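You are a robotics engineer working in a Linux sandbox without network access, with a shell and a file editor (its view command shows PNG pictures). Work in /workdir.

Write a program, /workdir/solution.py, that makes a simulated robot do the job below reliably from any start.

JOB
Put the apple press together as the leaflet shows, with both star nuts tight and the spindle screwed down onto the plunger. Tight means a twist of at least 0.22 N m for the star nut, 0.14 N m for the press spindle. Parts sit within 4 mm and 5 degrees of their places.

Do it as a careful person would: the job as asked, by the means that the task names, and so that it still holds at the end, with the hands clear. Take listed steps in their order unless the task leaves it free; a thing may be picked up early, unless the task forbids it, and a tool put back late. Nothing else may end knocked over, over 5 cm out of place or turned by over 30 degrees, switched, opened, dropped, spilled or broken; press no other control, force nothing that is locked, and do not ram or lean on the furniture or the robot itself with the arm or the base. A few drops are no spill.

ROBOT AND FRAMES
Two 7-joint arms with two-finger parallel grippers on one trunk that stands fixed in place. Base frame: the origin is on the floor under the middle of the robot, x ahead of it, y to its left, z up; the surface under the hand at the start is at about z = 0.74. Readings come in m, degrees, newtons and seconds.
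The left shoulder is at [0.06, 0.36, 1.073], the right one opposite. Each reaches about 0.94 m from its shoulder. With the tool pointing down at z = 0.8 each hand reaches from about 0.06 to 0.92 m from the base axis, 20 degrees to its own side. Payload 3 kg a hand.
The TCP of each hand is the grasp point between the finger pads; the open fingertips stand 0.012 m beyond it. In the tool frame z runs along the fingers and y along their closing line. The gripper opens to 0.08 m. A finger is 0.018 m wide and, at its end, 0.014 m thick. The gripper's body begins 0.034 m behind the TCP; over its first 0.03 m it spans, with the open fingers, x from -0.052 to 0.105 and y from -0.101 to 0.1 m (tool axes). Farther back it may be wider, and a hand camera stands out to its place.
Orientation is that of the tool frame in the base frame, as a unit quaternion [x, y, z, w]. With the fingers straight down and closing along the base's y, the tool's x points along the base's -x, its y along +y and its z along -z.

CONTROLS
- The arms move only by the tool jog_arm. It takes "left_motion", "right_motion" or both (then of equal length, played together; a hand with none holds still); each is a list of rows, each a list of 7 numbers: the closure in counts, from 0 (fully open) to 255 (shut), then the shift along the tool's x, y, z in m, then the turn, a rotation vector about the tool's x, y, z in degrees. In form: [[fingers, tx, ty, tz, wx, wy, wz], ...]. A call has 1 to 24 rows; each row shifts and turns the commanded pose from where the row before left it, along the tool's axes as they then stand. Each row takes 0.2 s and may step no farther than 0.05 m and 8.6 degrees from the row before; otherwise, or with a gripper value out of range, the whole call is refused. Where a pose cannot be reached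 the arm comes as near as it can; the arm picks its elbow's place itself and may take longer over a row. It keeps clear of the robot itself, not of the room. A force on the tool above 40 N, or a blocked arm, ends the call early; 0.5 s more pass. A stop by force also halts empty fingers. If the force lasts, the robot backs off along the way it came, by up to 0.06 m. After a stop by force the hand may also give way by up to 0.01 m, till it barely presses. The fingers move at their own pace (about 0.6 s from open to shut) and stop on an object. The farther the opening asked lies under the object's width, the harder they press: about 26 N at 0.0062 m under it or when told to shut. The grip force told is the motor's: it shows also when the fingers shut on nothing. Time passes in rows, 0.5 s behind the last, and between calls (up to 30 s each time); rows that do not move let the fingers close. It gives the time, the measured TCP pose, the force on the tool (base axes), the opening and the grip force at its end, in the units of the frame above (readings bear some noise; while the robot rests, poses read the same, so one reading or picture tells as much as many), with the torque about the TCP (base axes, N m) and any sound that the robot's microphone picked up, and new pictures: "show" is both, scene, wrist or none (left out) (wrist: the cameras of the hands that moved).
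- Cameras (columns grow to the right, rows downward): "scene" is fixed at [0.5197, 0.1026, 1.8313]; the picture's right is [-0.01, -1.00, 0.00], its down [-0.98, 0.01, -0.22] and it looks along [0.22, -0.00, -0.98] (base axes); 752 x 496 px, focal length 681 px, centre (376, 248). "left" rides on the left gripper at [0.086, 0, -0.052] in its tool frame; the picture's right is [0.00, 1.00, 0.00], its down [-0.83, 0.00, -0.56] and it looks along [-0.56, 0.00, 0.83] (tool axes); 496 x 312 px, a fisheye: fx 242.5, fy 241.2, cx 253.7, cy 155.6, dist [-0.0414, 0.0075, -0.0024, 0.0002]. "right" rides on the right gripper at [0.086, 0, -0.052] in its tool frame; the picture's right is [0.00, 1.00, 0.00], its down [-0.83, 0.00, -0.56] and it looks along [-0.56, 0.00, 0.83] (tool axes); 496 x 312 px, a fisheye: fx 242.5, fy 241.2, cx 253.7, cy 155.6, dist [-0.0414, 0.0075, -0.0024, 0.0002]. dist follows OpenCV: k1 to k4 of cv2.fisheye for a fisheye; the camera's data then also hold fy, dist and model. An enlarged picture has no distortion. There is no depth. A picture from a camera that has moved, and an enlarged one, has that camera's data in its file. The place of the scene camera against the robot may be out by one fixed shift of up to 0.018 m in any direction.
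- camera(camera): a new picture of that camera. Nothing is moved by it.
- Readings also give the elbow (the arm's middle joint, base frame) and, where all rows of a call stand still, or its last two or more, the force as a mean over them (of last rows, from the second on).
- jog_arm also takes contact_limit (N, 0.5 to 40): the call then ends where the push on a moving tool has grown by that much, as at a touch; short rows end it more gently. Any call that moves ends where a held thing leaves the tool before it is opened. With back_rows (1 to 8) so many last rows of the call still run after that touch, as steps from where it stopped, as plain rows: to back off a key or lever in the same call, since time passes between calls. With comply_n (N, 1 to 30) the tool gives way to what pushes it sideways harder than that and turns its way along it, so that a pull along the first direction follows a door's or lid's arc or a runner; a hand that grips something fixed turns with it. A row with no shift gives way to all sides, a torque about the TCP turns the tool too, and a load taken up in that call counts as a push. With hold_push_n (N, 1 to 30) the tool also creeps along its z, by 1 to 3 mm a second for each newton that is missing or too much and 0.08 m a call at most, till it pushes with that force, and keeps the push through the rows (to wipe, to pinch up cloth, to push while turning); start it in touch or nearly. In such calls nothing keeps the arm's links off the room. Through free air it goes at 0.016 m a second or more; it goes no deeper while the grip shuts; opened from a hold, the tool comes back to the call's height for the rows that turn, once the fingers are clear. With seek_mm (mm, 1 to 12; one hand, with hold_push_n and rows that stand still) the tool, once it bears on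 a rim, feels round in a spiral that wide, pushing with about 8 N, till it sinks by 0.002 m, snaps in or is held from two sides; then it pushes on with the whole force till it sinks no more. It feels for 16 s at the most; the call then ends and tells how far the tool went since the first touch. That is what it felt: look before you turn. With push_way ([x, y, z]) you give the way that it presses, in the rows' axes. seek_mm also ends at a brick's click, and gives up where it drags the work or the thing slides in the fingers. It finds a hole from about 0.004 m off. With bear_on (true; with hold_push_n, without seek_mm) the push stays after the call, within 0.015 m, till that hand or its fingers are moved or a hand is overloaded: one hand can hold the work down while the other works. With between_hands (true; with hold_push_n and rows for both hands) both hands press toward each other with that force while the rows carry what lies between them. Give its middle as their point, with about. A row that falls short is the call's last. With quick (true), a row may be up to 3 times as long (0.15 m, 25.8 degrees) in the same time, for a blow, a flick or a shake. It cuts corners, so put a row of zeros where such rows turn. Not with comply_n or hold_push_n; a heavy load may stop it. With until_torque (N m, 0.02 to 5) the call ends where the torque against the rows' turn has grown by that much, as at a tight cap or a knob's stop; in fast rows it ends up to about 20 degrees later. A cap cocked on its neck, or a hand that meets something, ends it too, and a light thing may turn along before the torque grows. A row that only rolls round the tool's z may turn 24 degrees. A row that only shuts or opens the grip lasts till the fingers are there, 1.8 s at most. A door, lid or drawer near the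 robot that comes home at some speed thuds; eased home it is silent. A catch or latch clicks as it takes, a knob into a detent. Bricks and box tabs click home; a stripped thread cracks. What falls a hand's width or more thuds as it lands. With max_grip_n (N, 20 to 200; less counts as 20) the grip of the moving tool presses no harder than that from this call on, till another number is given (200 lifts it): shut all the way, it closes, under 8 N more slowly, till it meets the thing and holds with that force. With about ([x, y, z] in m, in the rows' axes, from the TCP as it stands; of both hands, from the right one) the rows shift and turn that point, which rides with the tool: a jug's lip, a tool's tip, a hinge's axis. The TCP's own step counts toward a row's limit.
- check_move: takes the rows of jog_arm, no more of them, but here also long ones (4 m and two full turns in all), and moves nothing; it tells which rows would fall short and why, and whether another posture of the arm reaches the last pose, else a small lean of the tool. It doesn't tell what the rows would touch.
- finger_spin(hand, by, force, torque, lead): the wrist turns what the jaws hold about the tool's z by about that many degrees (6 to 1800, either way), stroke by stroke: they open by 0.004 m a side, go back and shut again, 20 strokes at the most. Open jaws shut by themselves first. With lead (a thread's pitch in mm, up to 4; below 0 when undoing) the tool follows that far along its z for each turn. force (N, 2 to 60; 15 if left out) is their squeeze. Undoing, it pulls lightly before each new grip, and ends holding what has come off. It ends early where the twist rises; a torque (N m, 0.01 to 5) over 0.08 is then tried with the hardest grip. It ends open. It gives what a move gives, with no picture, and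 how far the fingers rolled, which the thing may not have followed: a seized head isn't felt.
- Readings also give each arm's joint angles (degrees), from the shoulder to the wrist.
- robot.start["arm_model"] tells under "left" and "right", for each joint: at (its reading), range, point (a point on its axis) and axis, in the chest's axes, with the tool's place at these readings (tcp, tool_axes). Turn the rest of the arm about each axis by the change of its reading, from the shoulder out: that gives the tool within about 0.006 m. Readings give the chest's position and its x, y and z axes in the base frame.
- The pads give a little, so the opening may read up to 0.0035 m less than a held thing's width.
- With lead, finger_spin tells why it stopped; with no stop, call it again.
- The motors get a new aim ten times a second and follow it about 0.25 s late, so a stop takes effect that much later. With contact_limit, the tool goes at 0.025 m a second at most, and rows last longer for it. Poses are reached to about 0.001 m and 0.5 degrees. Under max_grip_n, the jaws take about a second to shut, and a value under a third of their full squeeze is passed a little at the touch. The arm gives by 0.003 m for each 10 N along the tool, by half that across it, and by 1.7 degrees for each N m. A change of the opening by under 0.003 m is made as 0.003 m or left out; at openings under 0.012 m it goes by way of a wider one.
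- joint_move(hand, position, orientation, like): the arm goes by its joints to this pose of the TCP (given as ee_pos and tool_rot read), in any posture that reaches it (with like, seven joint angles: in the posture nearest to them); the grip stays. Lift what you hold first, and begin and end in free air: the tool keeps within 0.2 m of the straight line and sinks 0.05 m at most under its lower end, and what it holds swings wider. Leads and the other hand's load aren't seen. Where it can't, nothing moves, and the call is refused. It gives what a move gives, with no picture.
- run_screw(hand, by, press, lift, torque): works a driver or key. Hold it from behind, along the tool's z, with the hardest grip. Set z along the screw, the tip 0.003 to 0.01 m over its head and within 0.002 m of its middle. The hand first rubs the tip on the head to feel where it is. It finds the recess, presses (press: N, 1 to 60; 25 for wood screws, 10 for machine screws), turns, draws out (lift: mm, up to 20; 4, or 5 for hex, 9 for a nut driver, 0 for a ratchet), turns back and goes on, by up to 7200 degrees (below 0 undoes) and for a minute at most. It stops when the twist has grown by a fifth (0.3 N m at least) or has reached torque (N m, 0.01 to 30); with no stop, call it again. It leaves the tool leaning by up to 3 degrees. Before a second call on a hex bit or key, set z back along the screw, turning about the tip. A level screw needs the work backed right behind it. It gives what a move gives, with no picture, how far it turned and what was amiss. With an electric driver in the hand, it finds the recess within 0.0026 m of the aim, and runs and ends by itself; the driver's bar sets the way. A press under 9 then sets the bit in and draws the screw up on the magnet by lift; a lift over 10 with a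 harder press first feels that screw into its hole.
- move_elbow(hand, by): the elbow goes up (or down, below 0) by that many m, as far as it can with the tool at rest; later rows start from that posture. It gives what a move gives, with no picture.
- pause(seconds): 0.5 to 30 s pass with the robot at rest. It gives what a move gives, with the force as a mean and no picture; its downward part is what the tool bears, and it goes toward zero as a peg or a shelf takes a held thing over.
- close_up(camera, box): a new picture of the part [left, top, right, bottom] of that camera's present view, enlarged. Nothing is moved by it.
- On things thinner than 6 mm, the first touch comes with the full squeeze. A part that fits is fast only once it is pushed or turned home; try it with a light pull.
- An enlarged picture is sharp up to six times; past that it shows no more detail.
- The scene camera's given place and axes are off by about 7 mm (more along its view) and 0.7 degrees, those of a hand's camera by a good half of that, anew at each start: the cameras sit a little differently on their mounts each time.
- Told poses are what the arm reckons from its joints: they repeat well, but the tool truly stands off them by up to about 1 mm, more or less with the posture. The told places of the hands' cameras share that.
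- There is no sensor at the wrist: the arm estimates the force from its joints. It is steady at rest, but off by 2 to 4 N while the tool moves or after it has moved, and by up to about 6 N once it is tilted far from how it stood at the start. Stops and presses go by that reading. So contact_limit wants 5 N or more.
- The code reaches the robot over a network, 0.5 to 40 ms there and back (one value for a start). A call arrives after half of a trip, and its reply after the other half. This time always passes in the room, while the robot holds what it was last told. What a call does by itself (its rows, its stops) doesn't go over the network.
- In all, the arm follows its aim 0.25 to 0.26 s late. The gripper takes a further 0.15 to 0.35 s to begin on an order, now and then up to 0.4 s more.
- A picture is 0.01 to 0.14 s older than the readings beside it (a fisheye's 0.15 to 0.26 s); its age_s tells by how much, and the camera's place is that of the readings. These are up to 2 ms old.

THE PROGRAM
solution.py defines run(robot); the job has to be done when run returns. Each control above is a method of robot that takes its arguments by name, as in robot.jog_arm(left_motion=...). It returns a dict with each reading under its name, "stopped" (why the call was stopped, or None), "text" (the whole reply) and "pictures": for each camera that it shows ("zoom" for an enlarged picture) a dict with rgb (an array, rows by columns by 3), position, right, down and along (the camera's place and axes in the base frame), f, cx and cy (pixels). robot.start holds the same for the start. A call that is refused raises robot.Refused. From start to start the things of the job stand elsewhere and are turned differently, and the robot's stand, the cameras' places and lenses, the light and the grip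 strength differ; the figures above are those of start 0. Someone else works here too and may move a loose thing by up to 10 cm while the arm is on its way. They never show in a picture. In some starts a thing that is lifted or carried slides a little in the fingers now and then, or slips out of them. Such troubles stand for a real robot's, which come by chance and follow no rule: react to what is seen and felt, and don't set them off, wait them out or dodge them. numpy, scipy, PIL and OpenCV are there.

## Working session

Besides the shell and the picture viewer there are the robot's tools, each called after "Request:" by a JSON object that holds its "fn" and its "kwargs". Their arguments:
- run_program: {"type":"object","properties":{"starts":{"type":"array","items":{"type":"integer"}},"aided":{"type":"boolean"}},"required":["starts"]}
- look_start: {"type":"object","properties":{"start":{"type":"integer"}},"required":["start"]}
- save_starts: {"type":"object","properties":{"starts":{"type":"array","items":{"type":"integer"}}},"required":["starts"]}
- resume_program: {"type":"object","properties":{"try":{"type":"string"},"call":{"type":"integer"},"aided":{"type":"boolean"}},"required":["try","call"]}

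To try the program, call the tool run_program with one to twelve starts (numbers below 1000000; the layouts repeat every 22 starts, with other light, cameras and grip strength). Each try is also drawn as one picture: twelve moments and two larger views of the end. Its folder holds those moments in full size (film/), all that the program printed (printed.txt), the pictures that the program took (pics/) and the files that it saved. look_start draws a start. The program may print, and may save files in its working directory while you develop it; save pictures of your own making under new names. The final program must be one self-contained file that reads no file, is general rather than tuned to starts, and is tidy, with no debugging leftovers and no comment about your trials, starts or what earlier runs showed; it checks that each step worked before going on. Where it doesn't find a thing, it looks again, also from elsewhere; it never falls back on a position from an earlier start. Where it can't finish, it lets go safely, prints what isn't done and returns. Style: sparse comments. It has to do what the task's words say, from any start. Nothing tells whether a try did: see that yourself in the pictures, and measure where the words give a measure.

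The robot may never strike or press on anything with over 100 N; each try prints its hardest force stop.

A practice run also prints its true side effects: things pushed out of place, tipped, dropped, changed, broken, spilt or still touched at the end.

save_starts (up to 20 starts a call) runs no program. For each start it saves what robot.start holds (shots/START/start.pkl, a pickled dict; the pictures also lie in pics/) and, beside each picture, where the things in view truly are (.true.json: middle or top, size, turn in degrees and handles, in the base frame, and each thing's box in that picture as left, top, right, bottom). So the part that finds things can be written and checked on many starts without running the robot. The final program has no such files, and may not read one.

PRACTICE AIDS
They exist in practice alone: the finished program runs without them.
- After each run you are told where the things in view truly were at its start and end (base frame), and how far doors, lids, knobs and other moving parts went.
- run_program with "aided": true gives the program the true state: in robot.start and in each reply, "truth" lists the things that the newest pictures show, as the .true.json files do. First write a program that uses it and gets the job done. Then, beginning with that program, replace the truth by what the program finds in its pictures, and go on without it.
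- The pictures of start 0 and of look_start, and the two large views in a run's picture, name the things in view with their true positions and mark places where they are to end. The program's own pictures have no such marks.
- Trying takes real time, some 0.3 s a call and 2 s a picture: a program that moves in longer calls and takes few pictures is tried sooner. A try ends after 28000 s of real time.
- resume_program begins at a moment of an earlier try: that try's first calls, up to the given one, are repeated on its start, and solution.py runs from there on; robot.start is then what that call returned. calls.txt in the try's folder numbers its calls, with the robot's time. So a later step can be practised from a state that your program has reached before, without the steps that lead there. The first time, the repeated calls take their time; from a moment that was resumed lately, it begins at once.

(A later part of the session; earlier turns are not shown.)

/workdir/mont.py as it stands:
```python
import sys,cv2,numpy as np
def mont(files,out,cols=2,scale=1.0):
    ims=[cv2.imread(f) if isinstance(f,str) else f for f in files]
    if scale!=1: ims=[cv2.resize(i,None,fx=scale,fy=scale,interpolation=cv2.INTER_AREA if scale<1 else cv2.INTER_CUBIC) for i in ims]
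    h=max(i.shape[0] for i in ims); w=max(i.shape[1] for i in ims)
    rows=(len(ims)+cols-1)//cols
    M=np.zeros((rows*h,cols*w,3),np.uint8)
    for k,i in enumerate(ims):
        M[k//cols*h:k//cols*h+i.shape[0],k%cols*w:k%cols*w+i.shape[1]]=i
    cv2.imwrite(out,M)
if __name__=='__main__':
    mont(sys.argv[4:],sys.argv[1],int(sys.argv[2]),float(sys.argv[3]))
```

```bash
cd /workdir; cat src/f_kit.py src/g_plan.py src/h_bench.py
```

```text
# ---------------------------------------------------------------- the kit

class Grasp:
    """The tool's pose in a part's frame, the opening and distance to come from, and the width it then holds."""

    def __init__(self, pose, opening, standoff, width, cost):
        self.pose, self.opening, self.standoff, self.width, self.cost = pose, opening, standoff, width, cost


def stem_grasps(opening, standoff, width, kinds):
    return [Grasp(backed(Pose([0, 0, z], orient(0, tilt, roll)), back), opening, standoff, width, cost)
            for z, tilt, back, cost in kinds for roll in (0, 180)]


def wall_grasps(radius, slope, width, kinds):
    return [Grasp(Pose([-radius, 0, z], orient(0, slope, roll) @ ry(lean)), 0.024 + width, 0.055, width, cost)
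            for z, lean, cost in kinds for roll in (90, -90) for lean in {lean, -lean}]


def resting(shape, R):
    """The pose of a shape that lies on the origin in attitude R."""
    return Pose(-(R @ shape.middle) * [1, 1, 0] - UP * (shape.surface @ R[2]).min(), R)


class Part(Thing):
    """A loose thing.

    yaws are the turns under which it looks different, tumbles the leans at which it can lie other than upright,
    entry how far it is lowered into its place, and play how far off it may be on the way in.
    """

    def __init__(self, name, shape, yaws=(0,), tumbles=(), grasps=(), entry=0.0, play=0.0, wobble=0.003, spin=15):
        super().__init__(shape)
        self.name, self.yaws, self.leans, self.grasps = name, yaws, (0, *tumbles), grasps
        self.entry, self.play, self.wobble = entry, play, wobble
        self.spins = [Pose(R=rz(angle)) for angle in range(0, 360, spin)]
        self.ends = [Pose()] + [Pose(2 * shape.middle, rx(180))] * (shape in (TUBE, CAGE))
        self.last = self.seat = self.quality = None
        self.askew, self.refuted = False, []

    def slack(self, askew=None):
        if self.askew if askew is None else askew:
            return [0.004] * 3 + [0.07] * 3
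        return [0.004, 0.004, 0.0007, self.wobble, self.wobble, 0.1]

    def attitudes(self, leans):
        """Poses on the origin with the part's axis at these leans, in all directions."""
        return [resting(self.shape, rz(way) @ ry(lean) @ rz(yaw - way)) for lean in leans for yaw in self.yaws
                for way in np.linspace(0, 360, max(1, round(44 * np.sin(np.radians(lean)))), endpoint=False)]

    def lose(self, last=None):
        self.pose, self.last = None, last or self.pose or self.last


def new_dish():
    grasps = wall_grasps(0.0765, 20, 0.004, [(0.023, 0, 0), (0.024, 20, 0.6)])
    return Part('juice dish', DISH, grasps=grasps, entry=0.008, play=0.002)


def new_cage():
    grasps = wall_grasps(0.0505, 0, 0.0095, [(0.062, 0, 0), (0.069, 15, 0.6), (0.077, 30, 1.5)])
    return Part('cage', CAGE, tumbles=[90], grasps=grasps, entry=0.005, play=0.002)


def new_plunger():
    grasps = stem_grasps(0.06, 0.06, 0.0335, [(0.09, 0, 0, 0), (0.095, 20, 0, 0.4), (0.1, 40, 0, 0.8), (0.095, 65, 0.004, 1.2)])
    return Part('plunger', PLUNGER, tumbles=[105], grasps=grasps, entry=0.08, play=0.002)


def new_tube():
    grasps = stem_grasps(0.045, 0.05, 0.0205, [(0.098, 75, 0, 0), (0.105, 68, 0, 0.1), (0.113, 62, 0, 0.3), (0.113, 55, 0, 0.4),
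                                         (0.113, 40, 0, 0.5), (0.113, 10, 0, 0.6), (0.11, 60, 0.007, 0.8)])
    return Part('spacer tube', TUBE, tumbles=[90], grasps=grasps, entry=0.167, play=0.0012, wobble=0.015)


def new_beam():
    grasps = stem_grasps(0.06, 0.05, 0.036, [(0.0145, 0, 0, 0), (0.016, 12, 0, 0.3), (0.017, 22, 0, 0.6)])
    return Part('cross beam', BEAM, range(0, 180, 5), grasps=grasps, entry=0.034, play=0.0008, spin=180)


def new_nut():
    grasps = stem_grasps(0.056, 0.035, 0.0355, [(0.0145, 0, 0, 0), (0.016, 15, 0, 0.2), (0.0165, 28, 0, 0.4), (0.017, 40, 0, 0.7)])
    return Part('star nut', NUT, (0, 20, 40), [90, 180], grasps, entry=0.0032, play=0.0007)


def new_spindle():
    grasps = stem_grasps(OPEN, 0.045, 0.052, [(0.087, 0, 0, 0), (0.088, 15, 0, 0.1), (0.09, 28, 0, 0.3), (0.091, 42, 0, 0.7)])
    return Part('spindle', SPINDLE, (0, 18, 36, 54), [75, 180], grasps, entry=0.026, play=0.0015, wobble=0.04)


# ---------------------------------------------------------------- planning

HOVER = 0.028
Plan = collections.namedtuple('Plan', 'cost part arm grasp pick place')


def cheapest(options):
    return sorted(options, key=lambda option: option[0])


def spare(body, things):
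    return min([body.gap(thing) for thing in things], default=0.04)


def height(body):
    return body.surface[:, 2].min() - TABLE


def room(arm, tool, width, things, table=True):
    """How much the hand and arm have to spare at a tool pose."""
    least = np.inf
    for link, margin in zip(arm.links(tool, width), (0.001, 0.005, 0.005, 0.008, 0.012)):
        least = min(least, spare(link, things) - margin, height(link) - margin if table else np.inf)
        if least < -0.01:
            break
    return least


def access(arm, grasp, tools, rise, things):
    """Of the tools, the best one that the open hand can back out of and the shut one rise from; as (cost, tool)."""
    best = np.inf, None
    for strain, tool in cheapest((arm.strain(t), t) for t in tools if arm.reaches(t)):
        if strain + 0.02 >= best[0]:
            break
        stops = [(backed(tool, d), grasp.opening) for d in span(0, grasp.standoff, 0.02)]
        stops += [(tool.raised(h), grasp.width) for h in span(0, rise, 0.025)[1:]]
        cost = strain if room(arm, tool, grasp.opening, []) > 0 else np.inf
        for pose, width in stops:
            if cost >= best[0]:
                break
            least = room(arm, pose, width, things, table=False) if arm.reaches(pose) else -1
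            cost = max(cost, strain + 40 * max(0.012 - least, 0)) if least > 0 else np.inf
        best = min(best, (cost, tool), key=lambda option: option[0])
    return best


def lift(part, pose, things):
    """How far a part has to rise to be free."""
    return next((h for h in span(0.03, 0.24, 0.01) if spare(Thing(part.shape, pose.raised(h)), things) > 0.006), 0.24)


def holds(part, pose, things, rise=None):
    """A function that gives, for an arm and a grasp, the best access to the part at that pose."""
    rise = lift(part, pose, things) if rise is None else rise

    @functools.cache
    def best(arm, grasp):
        return access(arm, grasp, [pose @ spin @ grasp.pose for spin in part.spins], rise, things)
    return best


def transfers(part, arms, source, target):
    """The plans by which one hand takes a part from source to target, which come from holds."""
    plans = []
    for grasp, arm in itertools.product(sorted(part.grasps, key=lambda g: g.cost), arms):
        bound = min([plan.cost for plan in plans], default=np.inf) + 0.2
        if grasp.cost < bound and grasp.cost + source(arm, grasp)[0] < bound and target(arm, grasp)[1]:
            (first, pick), (second, place) = source(arm, grasp), target(arm, grasp)
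            plans.append(Plan(grasp.cost + first + second, part, arm, grasp, pick, place))
    return cheapest(plans)


def ways(a, b, lanes, loaded):
    """Corners between two points; a load is rather carried low, an empty hand above all that is loose."""
    found = [[]] if norm((a - b)[:2]) < 0.05 else []
    for z in span(min(a[2], b[2]) if loaded else TABLE + 0.24, TABLE + 0.42, 0.03):
        over = [b[0], b[1], max(z, b[2])]
        up = [a[0], a[1], max(z, a[2])]
        found += [[up, over], [up, np.add(over, [-0.06, 0, 0])], [np.add(up, [-0.06, 0, 0]), over]]
        for x in lanes:
            near, far = [x, a[1], up[2]], [x, b[1], z]
            found += [[up, far, [x, b[1], over[2]], over], [up, near, far, [x, b[1], over[2]], over]]
        if loaded:
            found.append([[a[0], a[1], max(up[2], over[2])], over])

    def cost(corners):
        P = np.array([a, *corners, b])
        legs = np.diff(P, axis=0)
        return norm(legs).sum() + loaded * 8 * norm(legs[:, :2]) @ ((P[1:, 2] + P[:-1, 2]) / 2 - TABLE)
    distinct = {np.round(corners, 3).tobytes(): corners for corners in found}.values()
    return sorted(distinct, key=cost)


def route(arm, goal, things, lanes):
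    """Tool poses that lead clear of everything to the goal, or None."""
    part = arm.load
    about = arm.grip.at(part.shape.middle) if part else np.zeros(3)
    width = max(arm.width, arm.opening)
    other = arm.other.links(arm.other.pose, arm.other.width)

    def free(tool):
        least = min(room(arm, tool, width, things), room(arm, tool, width, other, table=False) - 0.012)
        if part:
            for sag, margin in ((0, 0.005), (0.018, 0)):
                body = Thing(part.shape, (tool @ arm.grip).raised(-sag))
                least = min(least, spare(body, things + other) - margin, height(body) - margin)
        return least

    ends = [(tool.p, free(tool) - 0.001) for tool in (arm.aim, goal)]
    for wanted, growth in ((0.011, 0.15), (0.002, 0.03)):
        for corners in ways(arm.aim.at(about), goal.at(about), lanes, bool(part)):
            poses = arm.sweep(arm.aim, corners, goal, about, 0.025)
            if (all(arm.spare_reach(tool) > 0.002 for tool in poses)
                    and all(free(tool) >= min(wanted, *(least + growth * norm(tool.p - p) for p, least in ends))
                            for tool in poses[len(poses) // 2::5] + poses)):
                poses = arm.sweep(arm.aim, corners, goal, about, 0.025 if part else 0.04)
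                if arm.can_follow(poses):
                    return poses
    return None


def vantages(arm, subject, things, keep_clear):
    """Tool poses from which the free hand's camera sees a thing, and from another side than the other hand's."""
    rival = unit(subject.middle - (arm.other.pose @ CAMERA).p)
    toward = heading(subject.middle - arm.shoulder)
    found = []
    for yaw, tilt, distance in grid(span(-60, 60, 20), (12, 28, 42), (0.2, 0.26, 0.33)):
        tool = facing(subject.middle, distance, orient(toward + yaw, tilt))
        if not arm.reaches(tool) or room(arm, tool, OPEN, things) < 0.018 or room(arm, tool, OPEN, keep_clear) < 0.02:
            continue
        eye = (tool @ CAMERA).p
        P = subject.pose.at(subject.shape.contours(subject.pose.local(eye))[::3, :3])
        hidden = np.any([thing.hides(P, eye) for thing in [subject, *things, *keep_clear[:5]]], 0).mean()
        alike = (rival @ unit(subject.middle - eye)) ** 2
        found.append((0.5 * arm.strain(tool) + 3 * hidden + alike + 3 * distance, tool))
    return [tool for _, tool in cheapest(found)]


# ---------------------------------------------------------------- the bench: what is where, and getting about

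LIKELY, SURE = 0.36, 0.55
CLOSE_REACHES = (14, 9, 5, 3, 2)
TILES = grid(span(0.55, 1.05, 0.1), span(-0.5, 0.8, 0.1), [TABLE])
# Where the two hands stand to see the whole table: first from the front, then from other sides.
STATIONS = [
    (Pose([0.58, 0.36, 1.14], orient()), Pose([0.58, -0.17, 1.14], orient())),
    (Pose([0.7, 0.5, 1.1], orient(-75)), Pose([0.7, -0.32, 1.1], orient(75))),
    (Pose([0.56, 0.55, 1.12], orient(20)), Pose([0.56, 0.03, 1.12], orient())),
    (Pose([0.6, 0.15, 1.12], orient()), Pose([0.58, -0.42, 1.12], orient(-10)))]
# Distance and tool attitude of the views of the base from which each camera's mounting is found.
CALIBRATION = {
    'left': [(0.34, 0, 0, 0), (0.34, -90, 0, 0), (0.3, 0, 34, 180), (0.34, 45, 5, 0), (0.36, -25, 20, 0)],
    'right': [(0.34, 30, 0, 0), (0.35, 85, 10, 0), (0.3, 35, 34, 180), (0.34, -15, 10, 0), (0.38, 40, 22, 0)]}


class Bench:
    def __init__(self, robot):
        self.robot = robot
        self.arms = left, right = Arm(robot, 'left'), Arm(robot, 'right')
        left.other, right.other = right, left
        self.base = Part('base', BASE, range(0, 180, 6))
        self.block = Part('peg block', BLOCK, range(0, 180, 6))
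        self.leaflet = Thing(LEAFLET)
        self.dish, self.cage, self.plunger = new_dish(), new_cage(), new_plunger()
        self.beam, self.spindle = new_beam(), new_spindle()
        self.tubes, self.nuts = [new_tube(), new_tube()], [new_nut(), new_nut()]
        self.parts = [self.beam, self.dish, self.cage, self.spindle, self.plunger, *self.nuts, *self.tubes]
        self.area = None

    def things(self, *but):
        return [t for t in (self.base, self.block, self.leaflet, *self.parts) if t.pose and t not in but]

    # Getting about.

    def travel(self, arm, goal, opening=None):
        arm.opening = arm.opening if opening is None else opening
        if norm(arm.aim.p - goal.p) < 0.001 and norm(rotvec(arm.aim.R.T @ goal.R)) < 0.01:
            return
        lanes = [self.base.pose.p[0] - d for d in (0.125, 0.175)] if self.base.pose else []
        poses = route(arm, goal, self.things(arm.load), lanes)
        if not poses and not arm.other.load and norm(arm.other.aim.p - self.parking(arm.other).p) > 0.01:
            self.park(arm.other)
            poses = route(arm, goal, self.things(arm.load), lanes)
        if not poses:
            raise Trouble(f'no free way for the {arm.side} hand')
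        if arm.follow(poses):
            raise Trouble(f'the {arm.side} hand was stopped on its way')
        arm.arrive(goal)

    def parking(self, arm):
        return Pose([0.5, 0.46 * arm.sign, 1.1], orient())

    def park(self, arm):
        self.travel(arm, self.parking(arm), OPEN)

    def take_stations(self, station):
        for arm, goal in sorted(zip(self.arms, station), key=lambda pair: pair[0].sign * (pair[0].aim.p - pair[1].p)[1]):
            self.travel(arm, goal, OPEN)
        return [arm.look_ahead(1) for arm in self.arms]

    def watch(self, arm, subject, stops):
        """Bring the free hand's camera to bear on a thing, clear of the other hand at its coming stops."""
        busy = [link for tool in [arm.other.pose, *stops] for link in arm.other.links(tool, OPEN)]
        for tool in vantages(arm, subject, self.things(subject), busy)[:5]:
            if arm.can_follow(arm.sweep(arm.aim, [], tool)):
                return self.travel(arm, tool, OPEN)
        raise Trouble(f'no place to see the {subject.name} from')

    # Seeing.

    def calibrate(self):
        """Find the base, and from several views of it how each camera sits on its hand."""
        slack = [0.01, 0.01, 0.001, 0.002, 0.002, 0.05]
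        seeds = [Pose(tile, rz(yaw)) for tile in TILES for yaw in self.base.yaws]
        for station in STATIONS:
            wide = self.take_stations(station)
            found = [Thing(BASE, pose) for view in wide for _, pose in scan([view], BASE, seeds, square(0.05, 0.005), 0.005)[:3]]
            rated = []
            for base in found:
                for view in wide:
                    view.shift[:] = 0
                rated.append((rate(wide, base, slack, drift=0.006, reaches=(10, 6, 3, 2)), base.pose))
            quality, pose = max(rated, key=lambda item: item[0], default=(0, None))
            if quality < LIKELY:
                continue
            views = []
            for arm in self.arms:
                self.park(arm.other)
                for distance, *attitude in CALIBRATION[arm.side]:
                    self.travel(arm, facing(pose.at([0, 0, 0.05]), distance, orient(*attitude)))
                    views.append(arm.look_ahead(0.22))
            base = Thing(BASE, pose)
            if fit(views, base, slack, drift=0.006, reaches=(20, 14, 10, 6, 3)) > 0.45:
                fit(views, base, slack, drift=0.0004, reaches=(8, 7, 6, 4, 3, 2), mounts=True)
                self.base.pose = base.pose
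                return
        raise GiveUp('the base was not found')

    def find_leaflet(self, views):
        seeds = [Pose(tile + UP * 0.133, rz(yaw - 90) @ rx(60)) for tile in TILES + [0.1, 0, 0] for yaw in span(-40, 40, 5)]
        quality, pose = recognise(views, LEAFLET, seeds, square(0.05, 0.008), 0.01, [0.01, 0.01, 0.003, 0.02, 0.02, 0.05])
        self.leaflet.pose = pose if quality > SURE else None

    def levels(self, place, part):
        """The heights on which a thing may have come to lie near a place."""
        tops = [TABLE] + [thing.pose.at(solid.bounds[1])[2] for thing in self.things(part, self.leaflet)
                          for solid in thing.shape.solids
                          if norm((thing.middle - place)[:2]) < thing.shape.radius + 0.04 and np.ptp(solid.bounds[:, 1]) > 0.03]
        return [low for low in tops if not any(0 < low - top < 0.006 for top in tops)]

    def searches(self, part):
        """Seed poses, shifts about them and whether they are askew, for a lost part; the likelier ones first."""
        def on(places, leans):
            return [pose.moved(place) for pose in part.attitudes(leans) for place in places], square(0.05, 0.004)

        holes = {TUBE: (PEGS, BLOCK_TOP), SPINDLE: (SOCKETS, 0.004)}.get(part.shape)
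        if holes and self.block.pose:
            seeds = [self.block.pose @ Pose([x, 0, holes[1]], rz(yaw)) for x in holes[0] for yaw in part.yaws]
            yield seeds, square(0.008, 0.002), False
        yield *on(TILES, [0]), False
        if part.last:
            near = square(0.1, 0.1) + [*part.last.at(part.shape.middle)[:2], TABLE]
            raised = [[*place[:2], z] for place in near for z in self.levels(place, part)]
            most = 91 if len(part.ends) > 1 else 181
            slanted = [a for a in range(10, most, 10) if min(abs(a - lean) for lean in part.leans) < 45]
            yield [part.last], grid(*[span(-0.012, 0.012, 0.004)] * 3), True
            yield *on(raised, part.leans), True
            yield *on(TILES, part.leans[1:]), True
            yield *on(raised, slanted), True

    def find(self, part, wide, views):
        others = self.things(part)
        best = LIKELY, None, False
        for seeds, shifts, askew in self.searches(part):
            trials = (Thing(part.shape, pose) for _, pose in scan(wide, part.shape, seeds, shifts, 0.003, others))
            for trial in itertools.islice((t for t in trials if plausible(part, t, others, 0.008)), 12 if askew else 6):
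                quality = rate(views, trial, part.slack(askew), others) - 0.02 * askew
                if quality > best[0] and plausible(part, trial, others, 0.004):
                    best = quality, trial.pose, askew
            if best[1] and best[0] > 0.85 * (part.quality or 0):
                break
        quality, part.pose, part.askew = best
        if part.pose:
            part.quality = part.quality or quality
        return part.pose and quality > 0.75 * part.quality

    def refresh(self, views, parts):
        """Refit the parts that the views show; those that are not there any more are lost."""
        for part in parts:
            others = self.things(part)
            if part.pose and exposure(views, part, others) > 0.25:
                trial = Thing(part.shape, part.pose)
                if rate(views, trial, part.slack(), others) > 0.72 * part.quality:
                    part.pose = trial.pose
                else:
                    part.lose()

    def survey(self, needed):
        """Look the table over and find what has moved; from other places too, while a part is missing or doubtful."""
        loose = [self.block] + [part for part in self.parts if not part.seat]
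        wide, views, doubtful = [], [], []
        for station in STATIONS:
            wide += self.take_stations(station)
            views += wide[-2:] + [arm.look_ahead(0.18) for arm in self.arms]
            if not self.leaflet.pose:
                self.find_leaflet(wide)
            self.refresh(views, [part for part in loose if part not in doubtful])
            doubtful = [part for part in loose if (part in doubtful or not part.pose) and not self.find(part, wide, views)]
            if not doubtful:
                break
        if not any(part.pose for part in needed):
            raise Trouble(f'the {needed[0].name} was not found')
        corners = np.vstack([t.surface[:, :2] for t in self.things(self.leaflet)])
        self.area = self.area or (corners.min(0), corners.max(0))

    def measure(self, arm, views, marks=()):
        """Find how the part sits in the hand; returns how far it has slid since it was last seen."""
        part = arm.load
        before = arm.pose @ arm.grip
        others = self.things(part)
        screens = [t for t in others if t not in marks]
        options = dict(marks=marks, drift=0.0008 * bool(marks), reaches=CLOSE_REACHES)
        slack = [0.002] * 3 + [0.03] * 3
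        trial = Thing(part.shape, before)
        best = fit(views, trial, slack, screens=screens, **options), trial.pose
        if best[0] < SURE:
            seeds = [before.turned(turn(np.radians(a) * arm.pose.R[:, 1]), arm.pose.p) for a in span(-42, 42, 6)]
            shifts = grid(span(-0.033, 0.033, 0.003), [0], span(-0.033, 0.033, 0.003)) @ arm.pose.R.T
            for _, pose in scan(views, part.shape, seeds, shifts, 0.002, others)[:5]:
                trial = Thing(part.shape, pose)
                quality = fit(views, trial, slack, screens=screens, **options)
                best = max(best, (quality - 0.03, trial.pose), key=lambda item: item[0])
        if best[0] < 0.25:
            raise Trouble(f'the {part.name} cannot be made out in the hand')
        part.pose, arm.grip = best[1], arm.pose.inverse() @ best[1]
        return norm(part.surface - before.at(part.shape.surface)).mean()


def plausible(part, body, things, give):
    """Whether a part can be there: borne by something, inside nothing, and not where it was sought in vain."""
    gaps = [body.gap(t) for t in things]
    inside = [gap < -give and not (t.shape is BLOCK and body.shape in (TUBE, SPINDLE) and body.pose.lean < 10)
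              or t.shape is body.shape and norm(body.middle - t.middle) < 0.012 for gap, t in zip(gaps, things)]
    return (not any(inside) and height(body) > -give and min(height(body), *gaps) < 2 * give
            and all(norm(body.middle - place) > 0.012 for place in part.refuted))
```

```bash
cd /workdir; cat src/i_job.py src/zdev.py
```

```text
# ---------------------------------------------------------------- the job

ATTEMPTS = 8
# Where a part is tried when it does not go in, in units of its play.
OFFSETS = [(0, 0), (0, 0)] + [(r * np.cos(a), r * np.sin(a)) for r in (1, 2) for a in np.radians([0, 180, 60, 240, 120, 300])]


def offset(part, seat):
    """How far a part is beside and above a seat, and how far it leans."""
    pose = max((part.pose @ end for end in part.ends), key=lambda p: p.axis[2])
    return norm((pose.p - seat.p)[:2]), pose.p[2] - seat.p[2], pose.lean


def squared(part, pose, seat):
    """The seat, turned about its axis as little as the part allows from the given pose."""
    R = swing(pose.axis, seat.axis) @ pose.R
    if part.shape is BEAM:
        R = turn(seat.axis * np.radians(wrap(seat.yaw - heading(R[:, 0]), 180))) @ R
    return Pose(seat.p, R)


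class Job(Bench):
    def assemble(self):
        base = self.base
        steps = [('dish on the base', self.install, [self.dish], base, [0, 0, PLATE]),
                 ('cage in the dish', self.install, [self.cage], self.dish, [0, 0, 0.004]),
                 ('plunger in the cage', self.install, [self.plunger], self.cage, [0, 0, 0.005])]
        steps += [('spacer tube on its rod', self.install, self.tubes, base, [x, 0, PLATE]) for x in ENDS]
        steps += [('cross beam on the tubes', self.install, [self.beam], base, [0, 0, 0.15])]
        steps += [('star nut tight', self.fasten, self.nuts, base, [x, 0, 0.181], 0.009, 1.5, 0.35) for x in ENDS]
        steps += [('spindle screwed down', self.fasten, [self.spindle], self.beam, [0, 0, 0.004], 0.012, 2, 0.3)]
        self.undone = [step[0] for step in steps]
        self.persist(self.calibrate)
        for name, action, *details in steps:
            self.persist(action, *details)
            self.undone.remove(name)

    def persist(self, action, *details):
        for _ in range(ATTEMPTS):
            try:
                return action(*details)
            except Trouble as trouble:
                print('trouble:', trouble)
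                self.recover()
        raise GiveUp('too many attempts failed')

    # Choosing.

    def workable(self, plans):
        for plan in plans[:6]:
            arm = plan.arm
            if arm.can_follow(arm.sweep(arm.aim, [], plan.pick)) and arm.can_follow(arm.sweep(arm.aim, [], plan.place)):
                return plan
        return None

    def spots(self, part, near):
        """Free resting poses on the part of the table where the kit was laid out, nearest first."""
        low, high = self.area
        places = grid(span(low[0], high[0], 0.04), span(low[1], high[1], 0.04), [TABLE])
        for place in sorted(places, key=lambda p: norm(p - near)):
            for lean in part.leans:
                for yaw in range(0, 360, 30) if lean % 180 or part.shape is BEAM else [0]:
                    body = Thing(part.shape, resting(part.shape, rz(yaw) @ ry(lean)).moved(place))
                    if (body.surface[:, :2] > low).all() and spare(body, self.things(part)) > 0.025:
                        yield body.pose

    def choose(self, parts, seat):
        """A plan to the seat or, failing that, to a place on the table from which there is one; and its goal."""
        options = []
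        for part in parts:
            for end in part.ends:
                if (part.pose @ end).axis[2] > -0.5 or len(part.ends) == 1:
                    others = self.things(part)
                    options.append((part, part.pose @ end, holds(part, part.pose @ end, others),
                                    holds(part, seat, others, part.entry + HOVER)))
        plans = [(plan.cost, plan, pose) for part, pose, source, target in options
                 for plan in transfers(part, self.arms, source, target)]
        for _, plan, pose in cheapest(plans)[:6]:
            if self.workable([plan]):
                plan.part.pose = pose
                return plan, seat
        for part, pose, source, target in options:
            midway = (pose.p + seat.p) / 2 - [0.1, 0, 0]
            for spot in itertools.islice(self.spots(part, midway), 300):
                between = holds(part, spot, self.things(part))
                plans = transfers(part, self.arms, source, between)
                plan = plans and transfers(part, self.arms, between, target) and self.workable(plans)
                if plan:
                    part.pose = pose
                    return plan, spot
        raise Trouble(f'no way to bring the {parts[0].name} to its place')

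    # Handling.

    def spot_check(self, arm, part, margin):
        """See from the hand whether a part is where it was; returns how far it is off."""
        before = part.middle
        view = arm.look(part.surface, margin)
        others = self.things(part)
        trial = Thing(part.shape, part.pose)
        if rate([view], trial, part.slack(), others, reaches=CLOSE_REACHES) < 0.3:
            part.lose()
            raise Trouble(f'the {part.name} is not where it was')
        part.pose = trial.pose
        return norm(part.middle - before)

    def come_to(self, arm, part, grasp, tool):
        """Bring the open fingers about a part."""
        grip = tool.inverse() @ part.pose
        self.travel(arm, backed(tool, grasp.standoff), grasp.opening)
        for step, limit, leeway in ((0.008, 8, 0.012), (0.002, 6, 0.006)):
            if self.spot_check(arm, part, 0.04) > leeway:
                raise Trouble(f'the {part.name} has moved')
            goal = tool.moved(part.pose.at(grip.inverse().p) - tool.p)
            if step > 0.005:
                arm.move(backed(goal, grasp.standoff))
            if norm(goal.p - arm.aim.p) > 0.001 and arm.feel(goal, step, limit):
                raise Trouble(f'the fingers met something at the {part.name}')

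    def pick(self, plan):
        arm, part, grasp = plan.arm, plan.part, plan.grasp
        if norm(arm.other.pose.p - plan.pick.p) < 0.4:
            self.park(arm.other)
        self.come_to(arm, part, grasp, plan.pick)
        arm.set_opening(0)
        if abs(arm.width - grasp.width) > min(0.005, 0.6 * grasp.width):
            raise Trouble(f'the {part.name} was not gripped')
        rise = lift(part, part.pose, self.things(part))
        on_table = height(part) < 0.003
        arm.load, arm.grasp, arm.grip = part, grasp, arm.pose.inverse() @ part.pose
        if arm.move(arm.aim.raised(rise), 0.008):
            raise Trouble(f'the {part.name} does not come free')
        if self.measure(arm, [arm.look(part.surface)]) > 0.01 and on_table:
            raise Trouble(f'the {part.name} has slid in the fingers')

    def lower(self, arm, goal, start):
        """Lower the load from start above the goal till it bears on something."""
        for stop, step in ((start - 0.012, 0.002), (0.008, 0.005), (-0.004, 0.002)):
            if -0.004 <= stop < arm.aim.p[2] - goal.p[2] and arm.feel(goal.raised(stop), step):
                break

    def release(self, arm):
        arm.load = None
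        arm.set_opening(arm.grasp.opening)
        if arm.move(backed(arm.aim, arm.grasp.standoff), 0.01):
            raise Trouble('the open hand is caught')

    def put_down(self, arm, tool):
        self.travel(arm, tool.raised(0.03))
        self.lower(arm, tool, 0.03)
        self.release(arm)

    def views_of(self, part, arms):
        views = [arm.look(part.surface) for arm in arms]
        if part.shape in (TUBE, BEAM):
            mouths = [[x, 0, 0] for x in ENDS] if part.shape is BEAM else [[0, 0, 0]]
            views += [arms[-1].look(part.pose.at(mouth), 0.05) for mouth in mouths]
        return views

    def insert(self, arm, seat, support, tool):
        """Line the held part up with its seat, lower it in and let go."""
        part = arm.load

        def lined_up():
            return squared(part, tool @ arm.grip, seat) @ arm.grip.inverse()

        hover = part.entry + HOVER
        self.travel(arm, lined_up().raised(hover))
        self.watch(arm.other, part, [tool.raised(h) for h in span(0, hover, 0.04)] + [backed(tool, arm.grasp.standoff)])
        for x, y in OFFSETS:
            self.measure(arm, self.views_of(part, (arm, arm.other)), [support])
            goal = lined_up().moved(part.play * np.array([x, y, 0]))
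            if not access(arm, arm.grasp, [goal], hover, self.things(part))[1]:
                raise Trouble(f'the {part.name} sits too far askew in the hand')
            arm.settle(goal.raised(part.entry + 0.005), arm.grip.p)
            self.lower(arm, goal, part.entry + 0.005)
            if offset(part, seat)[1] < 0.0016:
                break
            arm.move(goal.raised(hover), 0.006)
        else:
            raise Trouble(f'the {part.name} does not go in')
        self.release(arm)
        self.inspect(part, seat, support, self.views_of(part, (arm, arm.other)))

    def inspect(self, part, seat, support, views):
        trial = Thing(part.shape, squared(part, part.pose, seat))
        quality = fit(views, trial, [0.002] * 3 + [0.02] * 3, [support], self.things(part, support), CLOSE_REACHES, 0.0008)
        if quality < 0.25:
            part.lose()
            raise Trouble(f'the {part.name} is not to be seen in its place')
        part.pose = trial.pose
        beside, above, lean = offset(part, seat)
        if beside > 0.0032 or abs(above) > 0.0025 or lean > 4.5:
            raise Trouble(f'the {part.name} does not sit right')
        part.pose = Pose([*trial.pose.p[:2], seat.p[2]], swing(trial.pose.axis, seat.axis) @ trial.pose.R)
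        part.seat = seat

    def install(self, parts, support, place):
        seat = support.pose @ Pose(place)
        loose = [part for part in parts if not part.seat]
        for _ in range(4):
            self.survey(loose)
            plan, goal = self.choose([part for part in loose if part.pose], seat)
            self.pick(plan)
            if goal is seat:
                self.insert(plan.arm, seat, support, plan.place)
                return plan.part
            self.put_down(plan.arm, plan.place)
        raise Trouble(f'the {parts[0].name} has not reached its place')

    def fasten(self, parts, support, place, travel, pitch, torque):
        """Set a threaded part in its place, unless it is there already, and screw it tight."""
        start = support.pose @ Pose(place)
        started = [part for part in parts if part.seat and norm((part.seat.p - start.p)[:2]) < 0.01]
        part = started[0] if started else self.install(parts, support, place)
        grasp = part.grasps[0]
        source = holds(part, part.pose, self.things(part), 0)
        (_, tool), arm = min(((source(arm, grasp), arm) for arm in self.arms), key=lambda item: item[0][0])
        if not tool:
            raise GiveUp(f'neither hand can turn the {part.name}')
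        self.park(arm.other)
        self.come_to(arm, part, grasp, tool)
        for _ in range(8):
            arm.read(self.robot.finger_spin(hand=arm.side, by=720, force=20, torque=torque, lead=pitch))
            arm.aim, arm.shift, arm.opening = arm.pose, None, grasp.opening
            stopped = arm.stopped
            view = self.follow_thread(arm, part, support, start)
            centre = part.pose.at(grasp.pose.p) - view.shift
            arm.move(Pose(centre, swing(arm.aim.axis, -UP) @ arm.aim.R), 0.005)
            if stopped and part.pose.p[2] < start.p[2] - travel + 0.0015 and self.wrench(arm, grasp, torque):
                arm.move(backed(arm.aim, grasp.standoff), 0.01)
                return
        raise Trouble(f'the {part.name} does not come tight')

    def follow_thread(self, arm, part, support, start):
        """See how far down its thread a part has come."""
        view = arm.look(part.surface, 0.04)
        screens = self.things(part, support)
        seeds = [Pose(start.p, rz(yaw)) for yaw in range(0, 72, 6)]
        rated = [(0.0, None)]
        for _, pose in scan([view], part.shape, seeds, grid([0], [0], span(-0.015, 0.004, 0.001)), 0.001, self.things(part))[:3]:
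            trial = Thing(part.shape, pose)
            slack = [0.0005, 0.0005, 0.003, 0.01, 0.01, 0.1]
            rated.append((fit([view], trial, slack, [support], screens, CLOSE_REACHES, 0.0008), trial.pose))
        quality, pose = max(rated, key=lambda item: item[0])
        if quality < 0.25:
            part.seat = None
            part.lose()
            raise Trouble(f'the {part.name} has come off')
        part.pose = Pose([*start.p[:2], pose.p[2]], rz(pose.yaw))
        return view

    def wrench(self, arm, grasp, torque):
        """Twist on with the hardest grip; returns whether the part held against that."""
        arm.set_opening(0)
        held = arm.follow([arm.aim @ Pose(R=rz(angle)) for angle in span(0, 21, 1)[1:]], until_torque=torque)
        arm.set_opening(grasp.opening)
        arm.aim = arm.pose
        return held

    # Getting out of trouble.

    def set_aside(self, arm):
        """Put the held part on a free spot, however it sits in the hand."""
        part = arm.load
        others = self.things(part)
        try:
            self.measure(arm, [arm.look(part.surface)])
        except Trouble as trouble:
            print('trouble:', trouble)
        for spot in itertools.islice(self.spots(part, part.middle), 200):
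            poses = [spot @ spin for spin in part.spins]
            if spot.lean < 1:
                poses = [squared(part, part.pose, spot)] + poses
            tool = access(arm, arm.grasp, [pose @ arm.grip.inverse() for pose in poses], 0.03, others)[1]
            if tool:
                return self.put_down(arm, tool)
        raise Trouble(f'no place to put the {part.name}')

    def let_go(self, arm):
        """Lower the load where it is till it bears, and open."""
        part = arm.load
        arm.feel(arm.aim.raised(-height(part) - 0.005), 0.004)
        self.release(arm)
        part.lose()

    def recover(self):
        """Empty the hands and draw them back."""
        for arm in self.arms:
            for remedy in (self.set_aside, self.let_go):
                try:
                    if arm.load:
                        remedy(arm)
                except Trouble as trouble:
                    print('trouble:', trouble)
        for arm in self.arms:
            if not arm.load and room(arm, arm.pose, OPEN, self.things()) < 0.02 or arm.pose.p[2] < TABLE + 0.12:
                if arm.opening < 0.02:
                    arm.set_opening(min(arm.width + 0.024, OPEN))
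                arm.feel(backed(arm.aim, 0.05), 0.005, 10)


def run(robot):
    job = Job(robot)
    try:
        job.assemble()
    except GiveUp as reason:
        print(f'stopped, as {reason}; not done: ' + ', '.join(job.undone))
    for arm in job.arms:
        try:
            job.park(arm)
        except Trouble as trouble:
            print('trouble:', trouble)


# ======================= development hooks (not part of the final program)
import pickle, time, sys, traceback
np.set_printoptions(precision=1, suppress=True, linewidth=200)
LOG, TAG, T0, ROBOT, JOB = [], [''], time.time(), [None], [None]
NAMES = {'juice dish': 'juice dish', 'cage': 'slatted cage', 'plunger': 'press plunger', 'spacer tube': 'spacer tube', 'cross beam': 'cross beam', 'star nut': 'star nut', 'spindle': 'press spindle', 'peg block': 'peg block', 'base': 'apple press base'}
OUT = open('dev.txt', 'w')
def say(*a):
    print('%4.0f' % (time.time() - T0), *a, file=OUT, flush=True)
def mm(v): return ','.join('%.1f' % (x * 1000) for x in np.atleast_1d(v))
def desc(t):
    lean = np.degrees(np.arccos(-t.axis[2]))
    return f'({mm(t.p)}) lean{lean:.0f}@{heading(t.axis):.0f} camdir{t.yaw:.0f}'
TRUTH = [[]]
class Spy:
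    def __init__(s, robot): s.r = robot; s.start = robot.start; s.Refused = robot.Refused; s.n = 0; s.t = 0
    def __getattr__(s, name):
        f = getattr(s.r, name)
        def g(**k):
            r = f(**k); s.n += 1; s.last = r; s.t = r.get('time', s.t)
            if r.get('truth'): TRUTH[0] = r['truth']
            if name == 'check_move' and 'fall short' in r['text']: say('   check_move:', r['text'][:200].replace('\n', ' '))
            if name == 'finger_spin' or r.get('stopped') and 'contact_limit' not in k and 'until_torque' not in k or 'heard' in r['text']:
                say('   call', s.n, name, [l for l in r['text'].split('\n') if l.startswith(('stop', 'fingers r', 'heard')) or 'heard' in l])
            return r
        return g
def true_of(part):
    c = [t for t in TRUTH[0] if t['name'] == NAMES.get(getattr(part, 'name', ''))]
    if not c or not part.pose: return ''
    t = min(c, key=lambda t: norm(np.array(t['centre']) - part.middle))
    return f" | true-est {mm(np.array(t['centre']) - part.middle)} tilt {t['tilt']}"
def pose_of(t): return t.pose and (t.pose.p, t.pose.R)
_V = View.__init__
def _init(self, picture, tool, width, mount, shift, screens=()):
    _V(self, picture, tool, width, mount, shift, screens)
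    job = JOB[0]; self.n = len(LOG)
    LOG.append(dict(tag=TAG[0], pic=picture, p=tool.p, R=tool.R, w=width, hand='left' if mount is job.arms[0].mount else 'right', mount=mount, call=ROBOT[0].n,
                    other=[(s.pose.p, s.pose.R) for s in screens[:1]], arms=[(a.pose.p, a.pose.R, a.width) for a in job.arms], truth=TRUTH[0],
                    things=[(getattr(t, 'name', 'leaflet'), pose_of(t)) for t in (job.base, job.block, job.leaflet, *job.parts)]))
View.__init__ = _init
QUAL = []
_fit = fit
def fit(views, thing, *a, **k):
    q = _fit(views, thing, *a, **k); QUAL.append(q); return q
def hook(cls, name, after=None, before=None):
    f = getattr(cls, name)
    def g(self, *a, **k):
        old = TAG[0]; TAG[0] = name; t = time.time(); n0 = len(QUAL); v0 = len(LOG)
        if before: before(self, *a, **k)
        try:
            r = f(self, *a, **k)
        except (Trouble, GiveUp) as e:
            if not getattr(e, 'said', 0): say(f'!! {name}: {e}', 'q', np.round(QUAL[n0:][-6:], 2).tolist(), f'call {ROBOT[0].n} view {len(LOG) - 1}'); e.said = 1
            raise
        finally:
            TAG[0] = old
        if after:
            s = after(self, r, *a, **k)
            if s is not None: say(name, s, 'q' + ','.join('%.2f' % q for q in QUAL[n0:][-7:]) if QUAL[n0:] and name not in ('survey', 'calibrate') else '', f'[{time.time() - t:.0f}s c{ROBOT[0].n} v{len(LOG) - 1}]')
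        return r
    setattr(cls, name, g)
def state(p): return f'{p.name} ({mm(p.pose.p)}) lean{p.pose.lean:.1f}' + true_of(p) if p.pose else p.name + ' None'
hook(Bench, 'calibrate', lambda s, r: f'{mm(s.base.pose.p)} yaw {s.base.pose.yaw:.2f} q{QUAL[-1]:.2f} L {mm(s.arms[0].mount)} R {mm(s.arms[1].mount)}')
hook(Bench, 'find', lambda s, r, p, *v: state(p) + f' sure {bool(r)} askew {p.askew} ref {p.quality or 0:.2f}')
hook(Bench, 'find_leaflet', lambda s, r, v: s.leaflet.pose and mm(s.leaflet.pose.p))
hook(Bench, 'refresh', lambda s, r, v, ps: ' '.join(p.name[-4:] + ('' if p.pose else '-LOST') for p in ps))
hook(Bench, 'survey', lambda s, r, n: '')
hook(Bench, 'watch', lambda s, r, arm, *a: arm.side + desc(arm.pose))
hook(Bench, 'measure', lambda s, r, arm, views, *a: state(arm.load) + f' slid {mm(r)} shifts ' + ' '.join(mm(v.shift) for v in views[:2]))
hook(Job, 'choose', lambda s, r, *a: f'{r[0].part.name} {r[0].arm.side} grasp{r[0].part.grasps.index(r[0].grasp)} cost {r[0].cost:.2f} pick{desc(r[0].pick)} place{desc(r[0].place)}' + (' RELAY' if r[1] is not a[1] else ''))
hook(Job, 'spot_check', lambda s, r, arm, p, m: state(p) + f' off {mm(r)}')
hook(Job, 'come_to'); hook(Job, 'insert'); hook(Job, 'install'); hook(Job, 'fasten'); hook(Job, 'recover', lambda s, r: ''); hook(Bench, 'travel')
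hook(Job, 'set_aside', lambda s, r, arm: desc(arm.pose)); hook(Job, 'let_go', lambda s, r, arm: desc(arm.pose))
hook(Job, 'pick', lambda s, r, plan: f'w {mm(plan.arm.width)}')
hook(Job, 'lower', lambda s, r, arm, goal, start: f'at {mm(arm.pose.p - goal.p)} stopped {bool(arm.stopped)} F {ROBOT[0].last.get(arm.side + "_ft_force")}')
hook(Job, 'inspect', lambda s, r, p, seat, *a: state(p) + f' off {mm(p.pose.p - seat.p)}')
hook(Job, 'follow_thread', lambda s, r, arm, p, *a: state(p) + f' tool {mm(arm.pose.p)} shift {mm(r.shift)}')
hook(Job, 'wrench', lambda s, r, arm, *a: f'{r} {WR[0]}')
WR = ['']
_follow = Arm.follow
def follow(self, poses, **o):
    y = self.pose.yaw; r = _follow(self, poses, **o)
    if 'until_torque' in o: WR[0] = f'turned {wrap(y - self.pose.yaw):.1f} Mz {self.moment[2]:.2f} w {mm(self.width)} ff {ROBOT[0].last[self.side + "_finger_force"]}'
    return r
Arm.follow = follow
_B = Bench.__init__
def _binit(self, robot): JOB[0] = self; _B(self, robot)
Bench.__init__ = _binit
_run = run
def run(robot):
    ROBOT[0] = Spy(robot)
    try:
        _run(ROBOT[0])
    except Exception:
        say(traceback.format_exc()); print(traceback.format_exc()[-700:])
    finally:
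        say('END undone', getattr(JOB[0], 'undone', '?'), 'calls', ROBOT[0].n, 'views', len(LOG), 'robot time', ROBOT[0].t)
        for l in LOG: l['pic'] = {**l['pic'], 'rgb': cv2.imencode('.jpg', l['pic']['rgb'], [cv2.IMWRITE_JPEG_QUALITY, 97])[1]}
        pickle.dump(LOG, open('log.pkl', 'wb'))
```

```bash
cd /workdir; cat mock.py rep.py; ls runs; ls runs/024_start0; cat truth.py | head -60
```

```text
import glob,pickle,sys,time
for f in sorted(glob.glob('/workdir/src/[a-i]_*.py')): exec(compile(open(f).read(),f,'exec'))
from truth import truth
def mm(v): return ','.join('%.0f' % (x * 1000) for x in np.atleast_1d(v))
def desc(t): return f'lean{np.degrees(np.arccos(-t.axis[2])):.0f}@{heading(t.axis):.0f} cam{t.yaw:.0f}'
class Robot:
    class Refused(Exception): pass
    def __init__(s,i): s.start=pickle.load(open(f'/workdir/shots/{i}/start.pkl','rb'))
PATH=[]
def follow(self,poses,**o):
    for a,b in zip([self.aim]+poses,poses):
        s=a.inverse()@b; assert norm(s.p)<0.05 and np.degrees(norm(rotvec(s.R)))<8.6,(norm(s.p),np.degrees(norm(rotvec(s.R))))
    if poses: self.pose=self.aim=poses[-1]
    self.width=self.opening if self.opening else self.grasp.width if self.load else WANT[0]
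    if self.load: self.carry(); PATH.append([height(Thing(self.load.shape,p@self.grip)) for p in poses])
    return False
Arm.follow=follow; Arm.can_follow=lambda s,p: True; Arm.rest=lambda s,*a: None; Arm.look=lambda s,*a: None
WANT=[0]
class Mock(Job):
    verbose=False
    def calibrate(s): pass
    def survey(s,needed): s.take_stations(STATIONS[0])
    def spot_check(s,*a): return 0
    def measure(s,*a): return 0
    def pick(s,plan): WANT[0]=plan.grasp.width; super().pick(plan)
    def lower(s,arm,goal,start): arm.move(goal)
    def inspect(s,part,seat,*a): part.seat=seat
    def choose(s,parts,seat):
        t=time.time(); r=super().choose(parts,seat); p=r[0]
        s.notes.append(f'{p.part.name[-5:]}:{p.arm.side[0]}{p.part.grasps.index(p.grasp)} {p.cost:.1f}'+('' if r[1] is seat else ' RELAY'+mm(r[1].p[:2])))
        if s.verbose: print(s.notes[-1],'pick',desc(p.pick),'place',desc(p.place),'%.1fs'%(time.time()-t))
        return r
    def watch(s,arm,*a):
        t=time.time(); super().watch(arm,*a)
        if s.verbose: print('    watch',arm.side,mm(arm.pose.p),desc(arm.pose),'%.1fs'%(time.time()-t))
    def travel(s,arm,goal,*a):
        t=time.time(); super().travel(arm,goal,*a)
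        if s.verbose and (arm.load or time.time()-t>1): print('    travel',arm.side,'%.1fs'%(time.time()-t),arm.load and mm(PATH[-1][::3]))
    def fasten(s,parts,support,place,travel,*a):
        part=s.install(parts,support,place); g=part.grasps[0]; src=holds(part,part.pose,s.things(part),0)
        (c,tool),arm=min(((src(arm,g),arm) for arm in s.arms),key=lambda i:i[0][0]); assert tool
        s.park(arm.other); s.come_to(arm,part,g,tool); arm.move(backed(tool,g.standoff)); part.pose=part.pose.raised(-travel)
    def persist(s,action,*d): action(*d)
def setup(i):
    j=Mock(Robot(i)); j.notes=[]; T=truth(i)
    def get(n): return [Pose([*t['centre'][:2],t['foot_top_z'][0]],rz(t['yaw'])) for t in T if t['name']==n]
    j.base.pose=Pose([0.77,0.11,0.74],rz(-90)); j.leaflet.pose=Pose([1.005,0.35,0.873],rz(-84)@rx(60))
    for p,n in ((j.dish,'juice dish'),(j.cage,'slatted cage'),(j.plunger,'press plunger'),(j.beam,'cross beam'),(j.spindle,'press spindle')): p.pose=get(n)[0]
    for p,q in zip(j.tubes+j.nuts,get('spacer tube')+get('star nut')): p.pose=q
    j.block.pose=Pose([*(j.spindle.pose.p-0.075*j.spindle.pose.R[:,0])[:2],0.74],j.spindle.pose.R)
    c=np.vstack([t.surface[:,:2] for t in j.things(j.leaflet)]); j.area=(c.min(0),c.max(0))
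    return j
if __name__=='__main__':
    for i in map(int,sys.argv[1:]):
        j=setup(i); j.verbose=len(sys.argv)==2; t=time.time()
        try: j.assemble()
        except Trouble as e: j.notes.append('TROUBLE '+str(e))
        print(i,'%.0fs'%(time.time()-t),' | '.join(j.notes),flush=True)
# offline replay helpers
import glob,pickle,sys,time
for f in sorted(glob.glob('/workdir/src/[a-i]_*.py')): exec(compile(open(f).read(),f,'exec'))
from mont import mont
np.set_printoptions(precision=4,suppress=True,linewidth=200)
def mm(v): return ','.join('%.1f' % (x * 1000) for x in np.atleast_1d(v))
class Robot:
    def __init__(s): s.start=pickle.load(open('/workdir/shots/0/start.pkl','rb'))
def load(run):
    L=pickle.load(open(glob.glob(f'/workdir/runs/{run}*/log.pkl')[0],'rb'))
    for l in L: l['pic']['rgb']=cv2.imdecode(l['pic']['rgb'],1)
    return L
def job_at(l):
    j=Job(Robot())
    for t,(n,p) in zip((j.base,j.block,j.leaflet,*j.parts),l['things']): t.pose=p and Pose(*p)
    for a,(p,R,w) in zip(j.arms,l['arms']): a.pose=a.aim=Pose(p,R); a.width=w
    return j
def view(l):
    j=job_at(l); o=j.arms[l['hand']=='left']
    return View(l['pic'],Pose(l['p'],l['R']),l['w'],l['mount'].copy(),np.zeros(3),o.links(o.pose,o.width))
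def draw(view,things,screens=(),scale=1):
    im=np.clip(view.rgb[...,::-1],0,255).astype(np.uint8).copy()
    if scale!=1: im=cv2.resize(im,None,fx=scale,fy=scale,interpolation=cv2.INTER_CUBIC)
    for t in things:
        E=view.contours(t,[o for o in list(things)+list(screens) if o is not t])
        for u in (view.project(t.pose.at(E[:,:3]))+0.5)*scale-0.5:
            cv2.circle(im,(int(round(u[0]*16)),int(round(u[1]*16))),14,(255,255,0),-1,cv2.LINE_AA,4)
    return im
if __name__=='__main__':
    L=load(sys.argv[1]); ims=[]
    for i in map(int,sys.argv[2:]):
        l=L[i]; j=job_at(L[min(i+1,len(L)-1)] if 0 else l); v=view(l)
        im=draw(v,j.things(j.leaflet)); cv2.putText(im,f"{i} {l['tag']} {l['hand']}",(5,15),0,0.5,(255,255,255),1); ims.append(im)
    mont(ims,'/workdir/v/a.png',min(len(ims),3),1 if len(ims)<=6 else 0.7)
003_start2
004_start10
005_start2
006_start2
007_start2
008_start2
009_start2
010_start2
011_start2
012_start2
013_start2
014_start2
015_start2
016_start2
017_start2
018_start2
019_start2
020_start1
021_start0
021_start10
021_start11
021_start12
021_start13
021_start3
021_start4
021_start5
021_start6
021_start7
021_start8
021_start9
022_start0
022_start3
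022_start4
022_start5
023_start2
024_start0
024_start2
calls.txt
dev.txt
film
film.png
log.pkl
pics
printed.txt
solution.py
import json,glob,numpy as np
def truth(i):
    out=[]
    for c in ('scene','left','right'):
        for x in json.load(open(f'/workdir/shots/{i}/pics/000_{c}.true.json'))['things']:
            if not any(o['name']==x['name'] and np.allclose(o['centre'],x['centre'],atol=2e-3) for o in out): out.append(x)
    return out
if __name__=='__main__':
    from collections import defaultdict
    D=defaultdict(list)
    for i in range(40):
        t=truth(i)
        for x in t: D[x['name']].append(x['centre']+[x['yaw']]+x['size'])
        print(i,' '.join(f"{x['name'].split()[-1][:4]}({x['centre'][0]:.3f},{x['centre'][1]:.3f},{x['yaw']:.0f})" for x in sorted(t,key=lambda x:x['name']) if x['name'] not in('spacer tube','press spindle')))
    np.set_printoptions(suppress=True,linewidth=200)
    for k,v in D.items():
        v=np.array(v); print(k,len(v),v.min(0),v.max(0))
```

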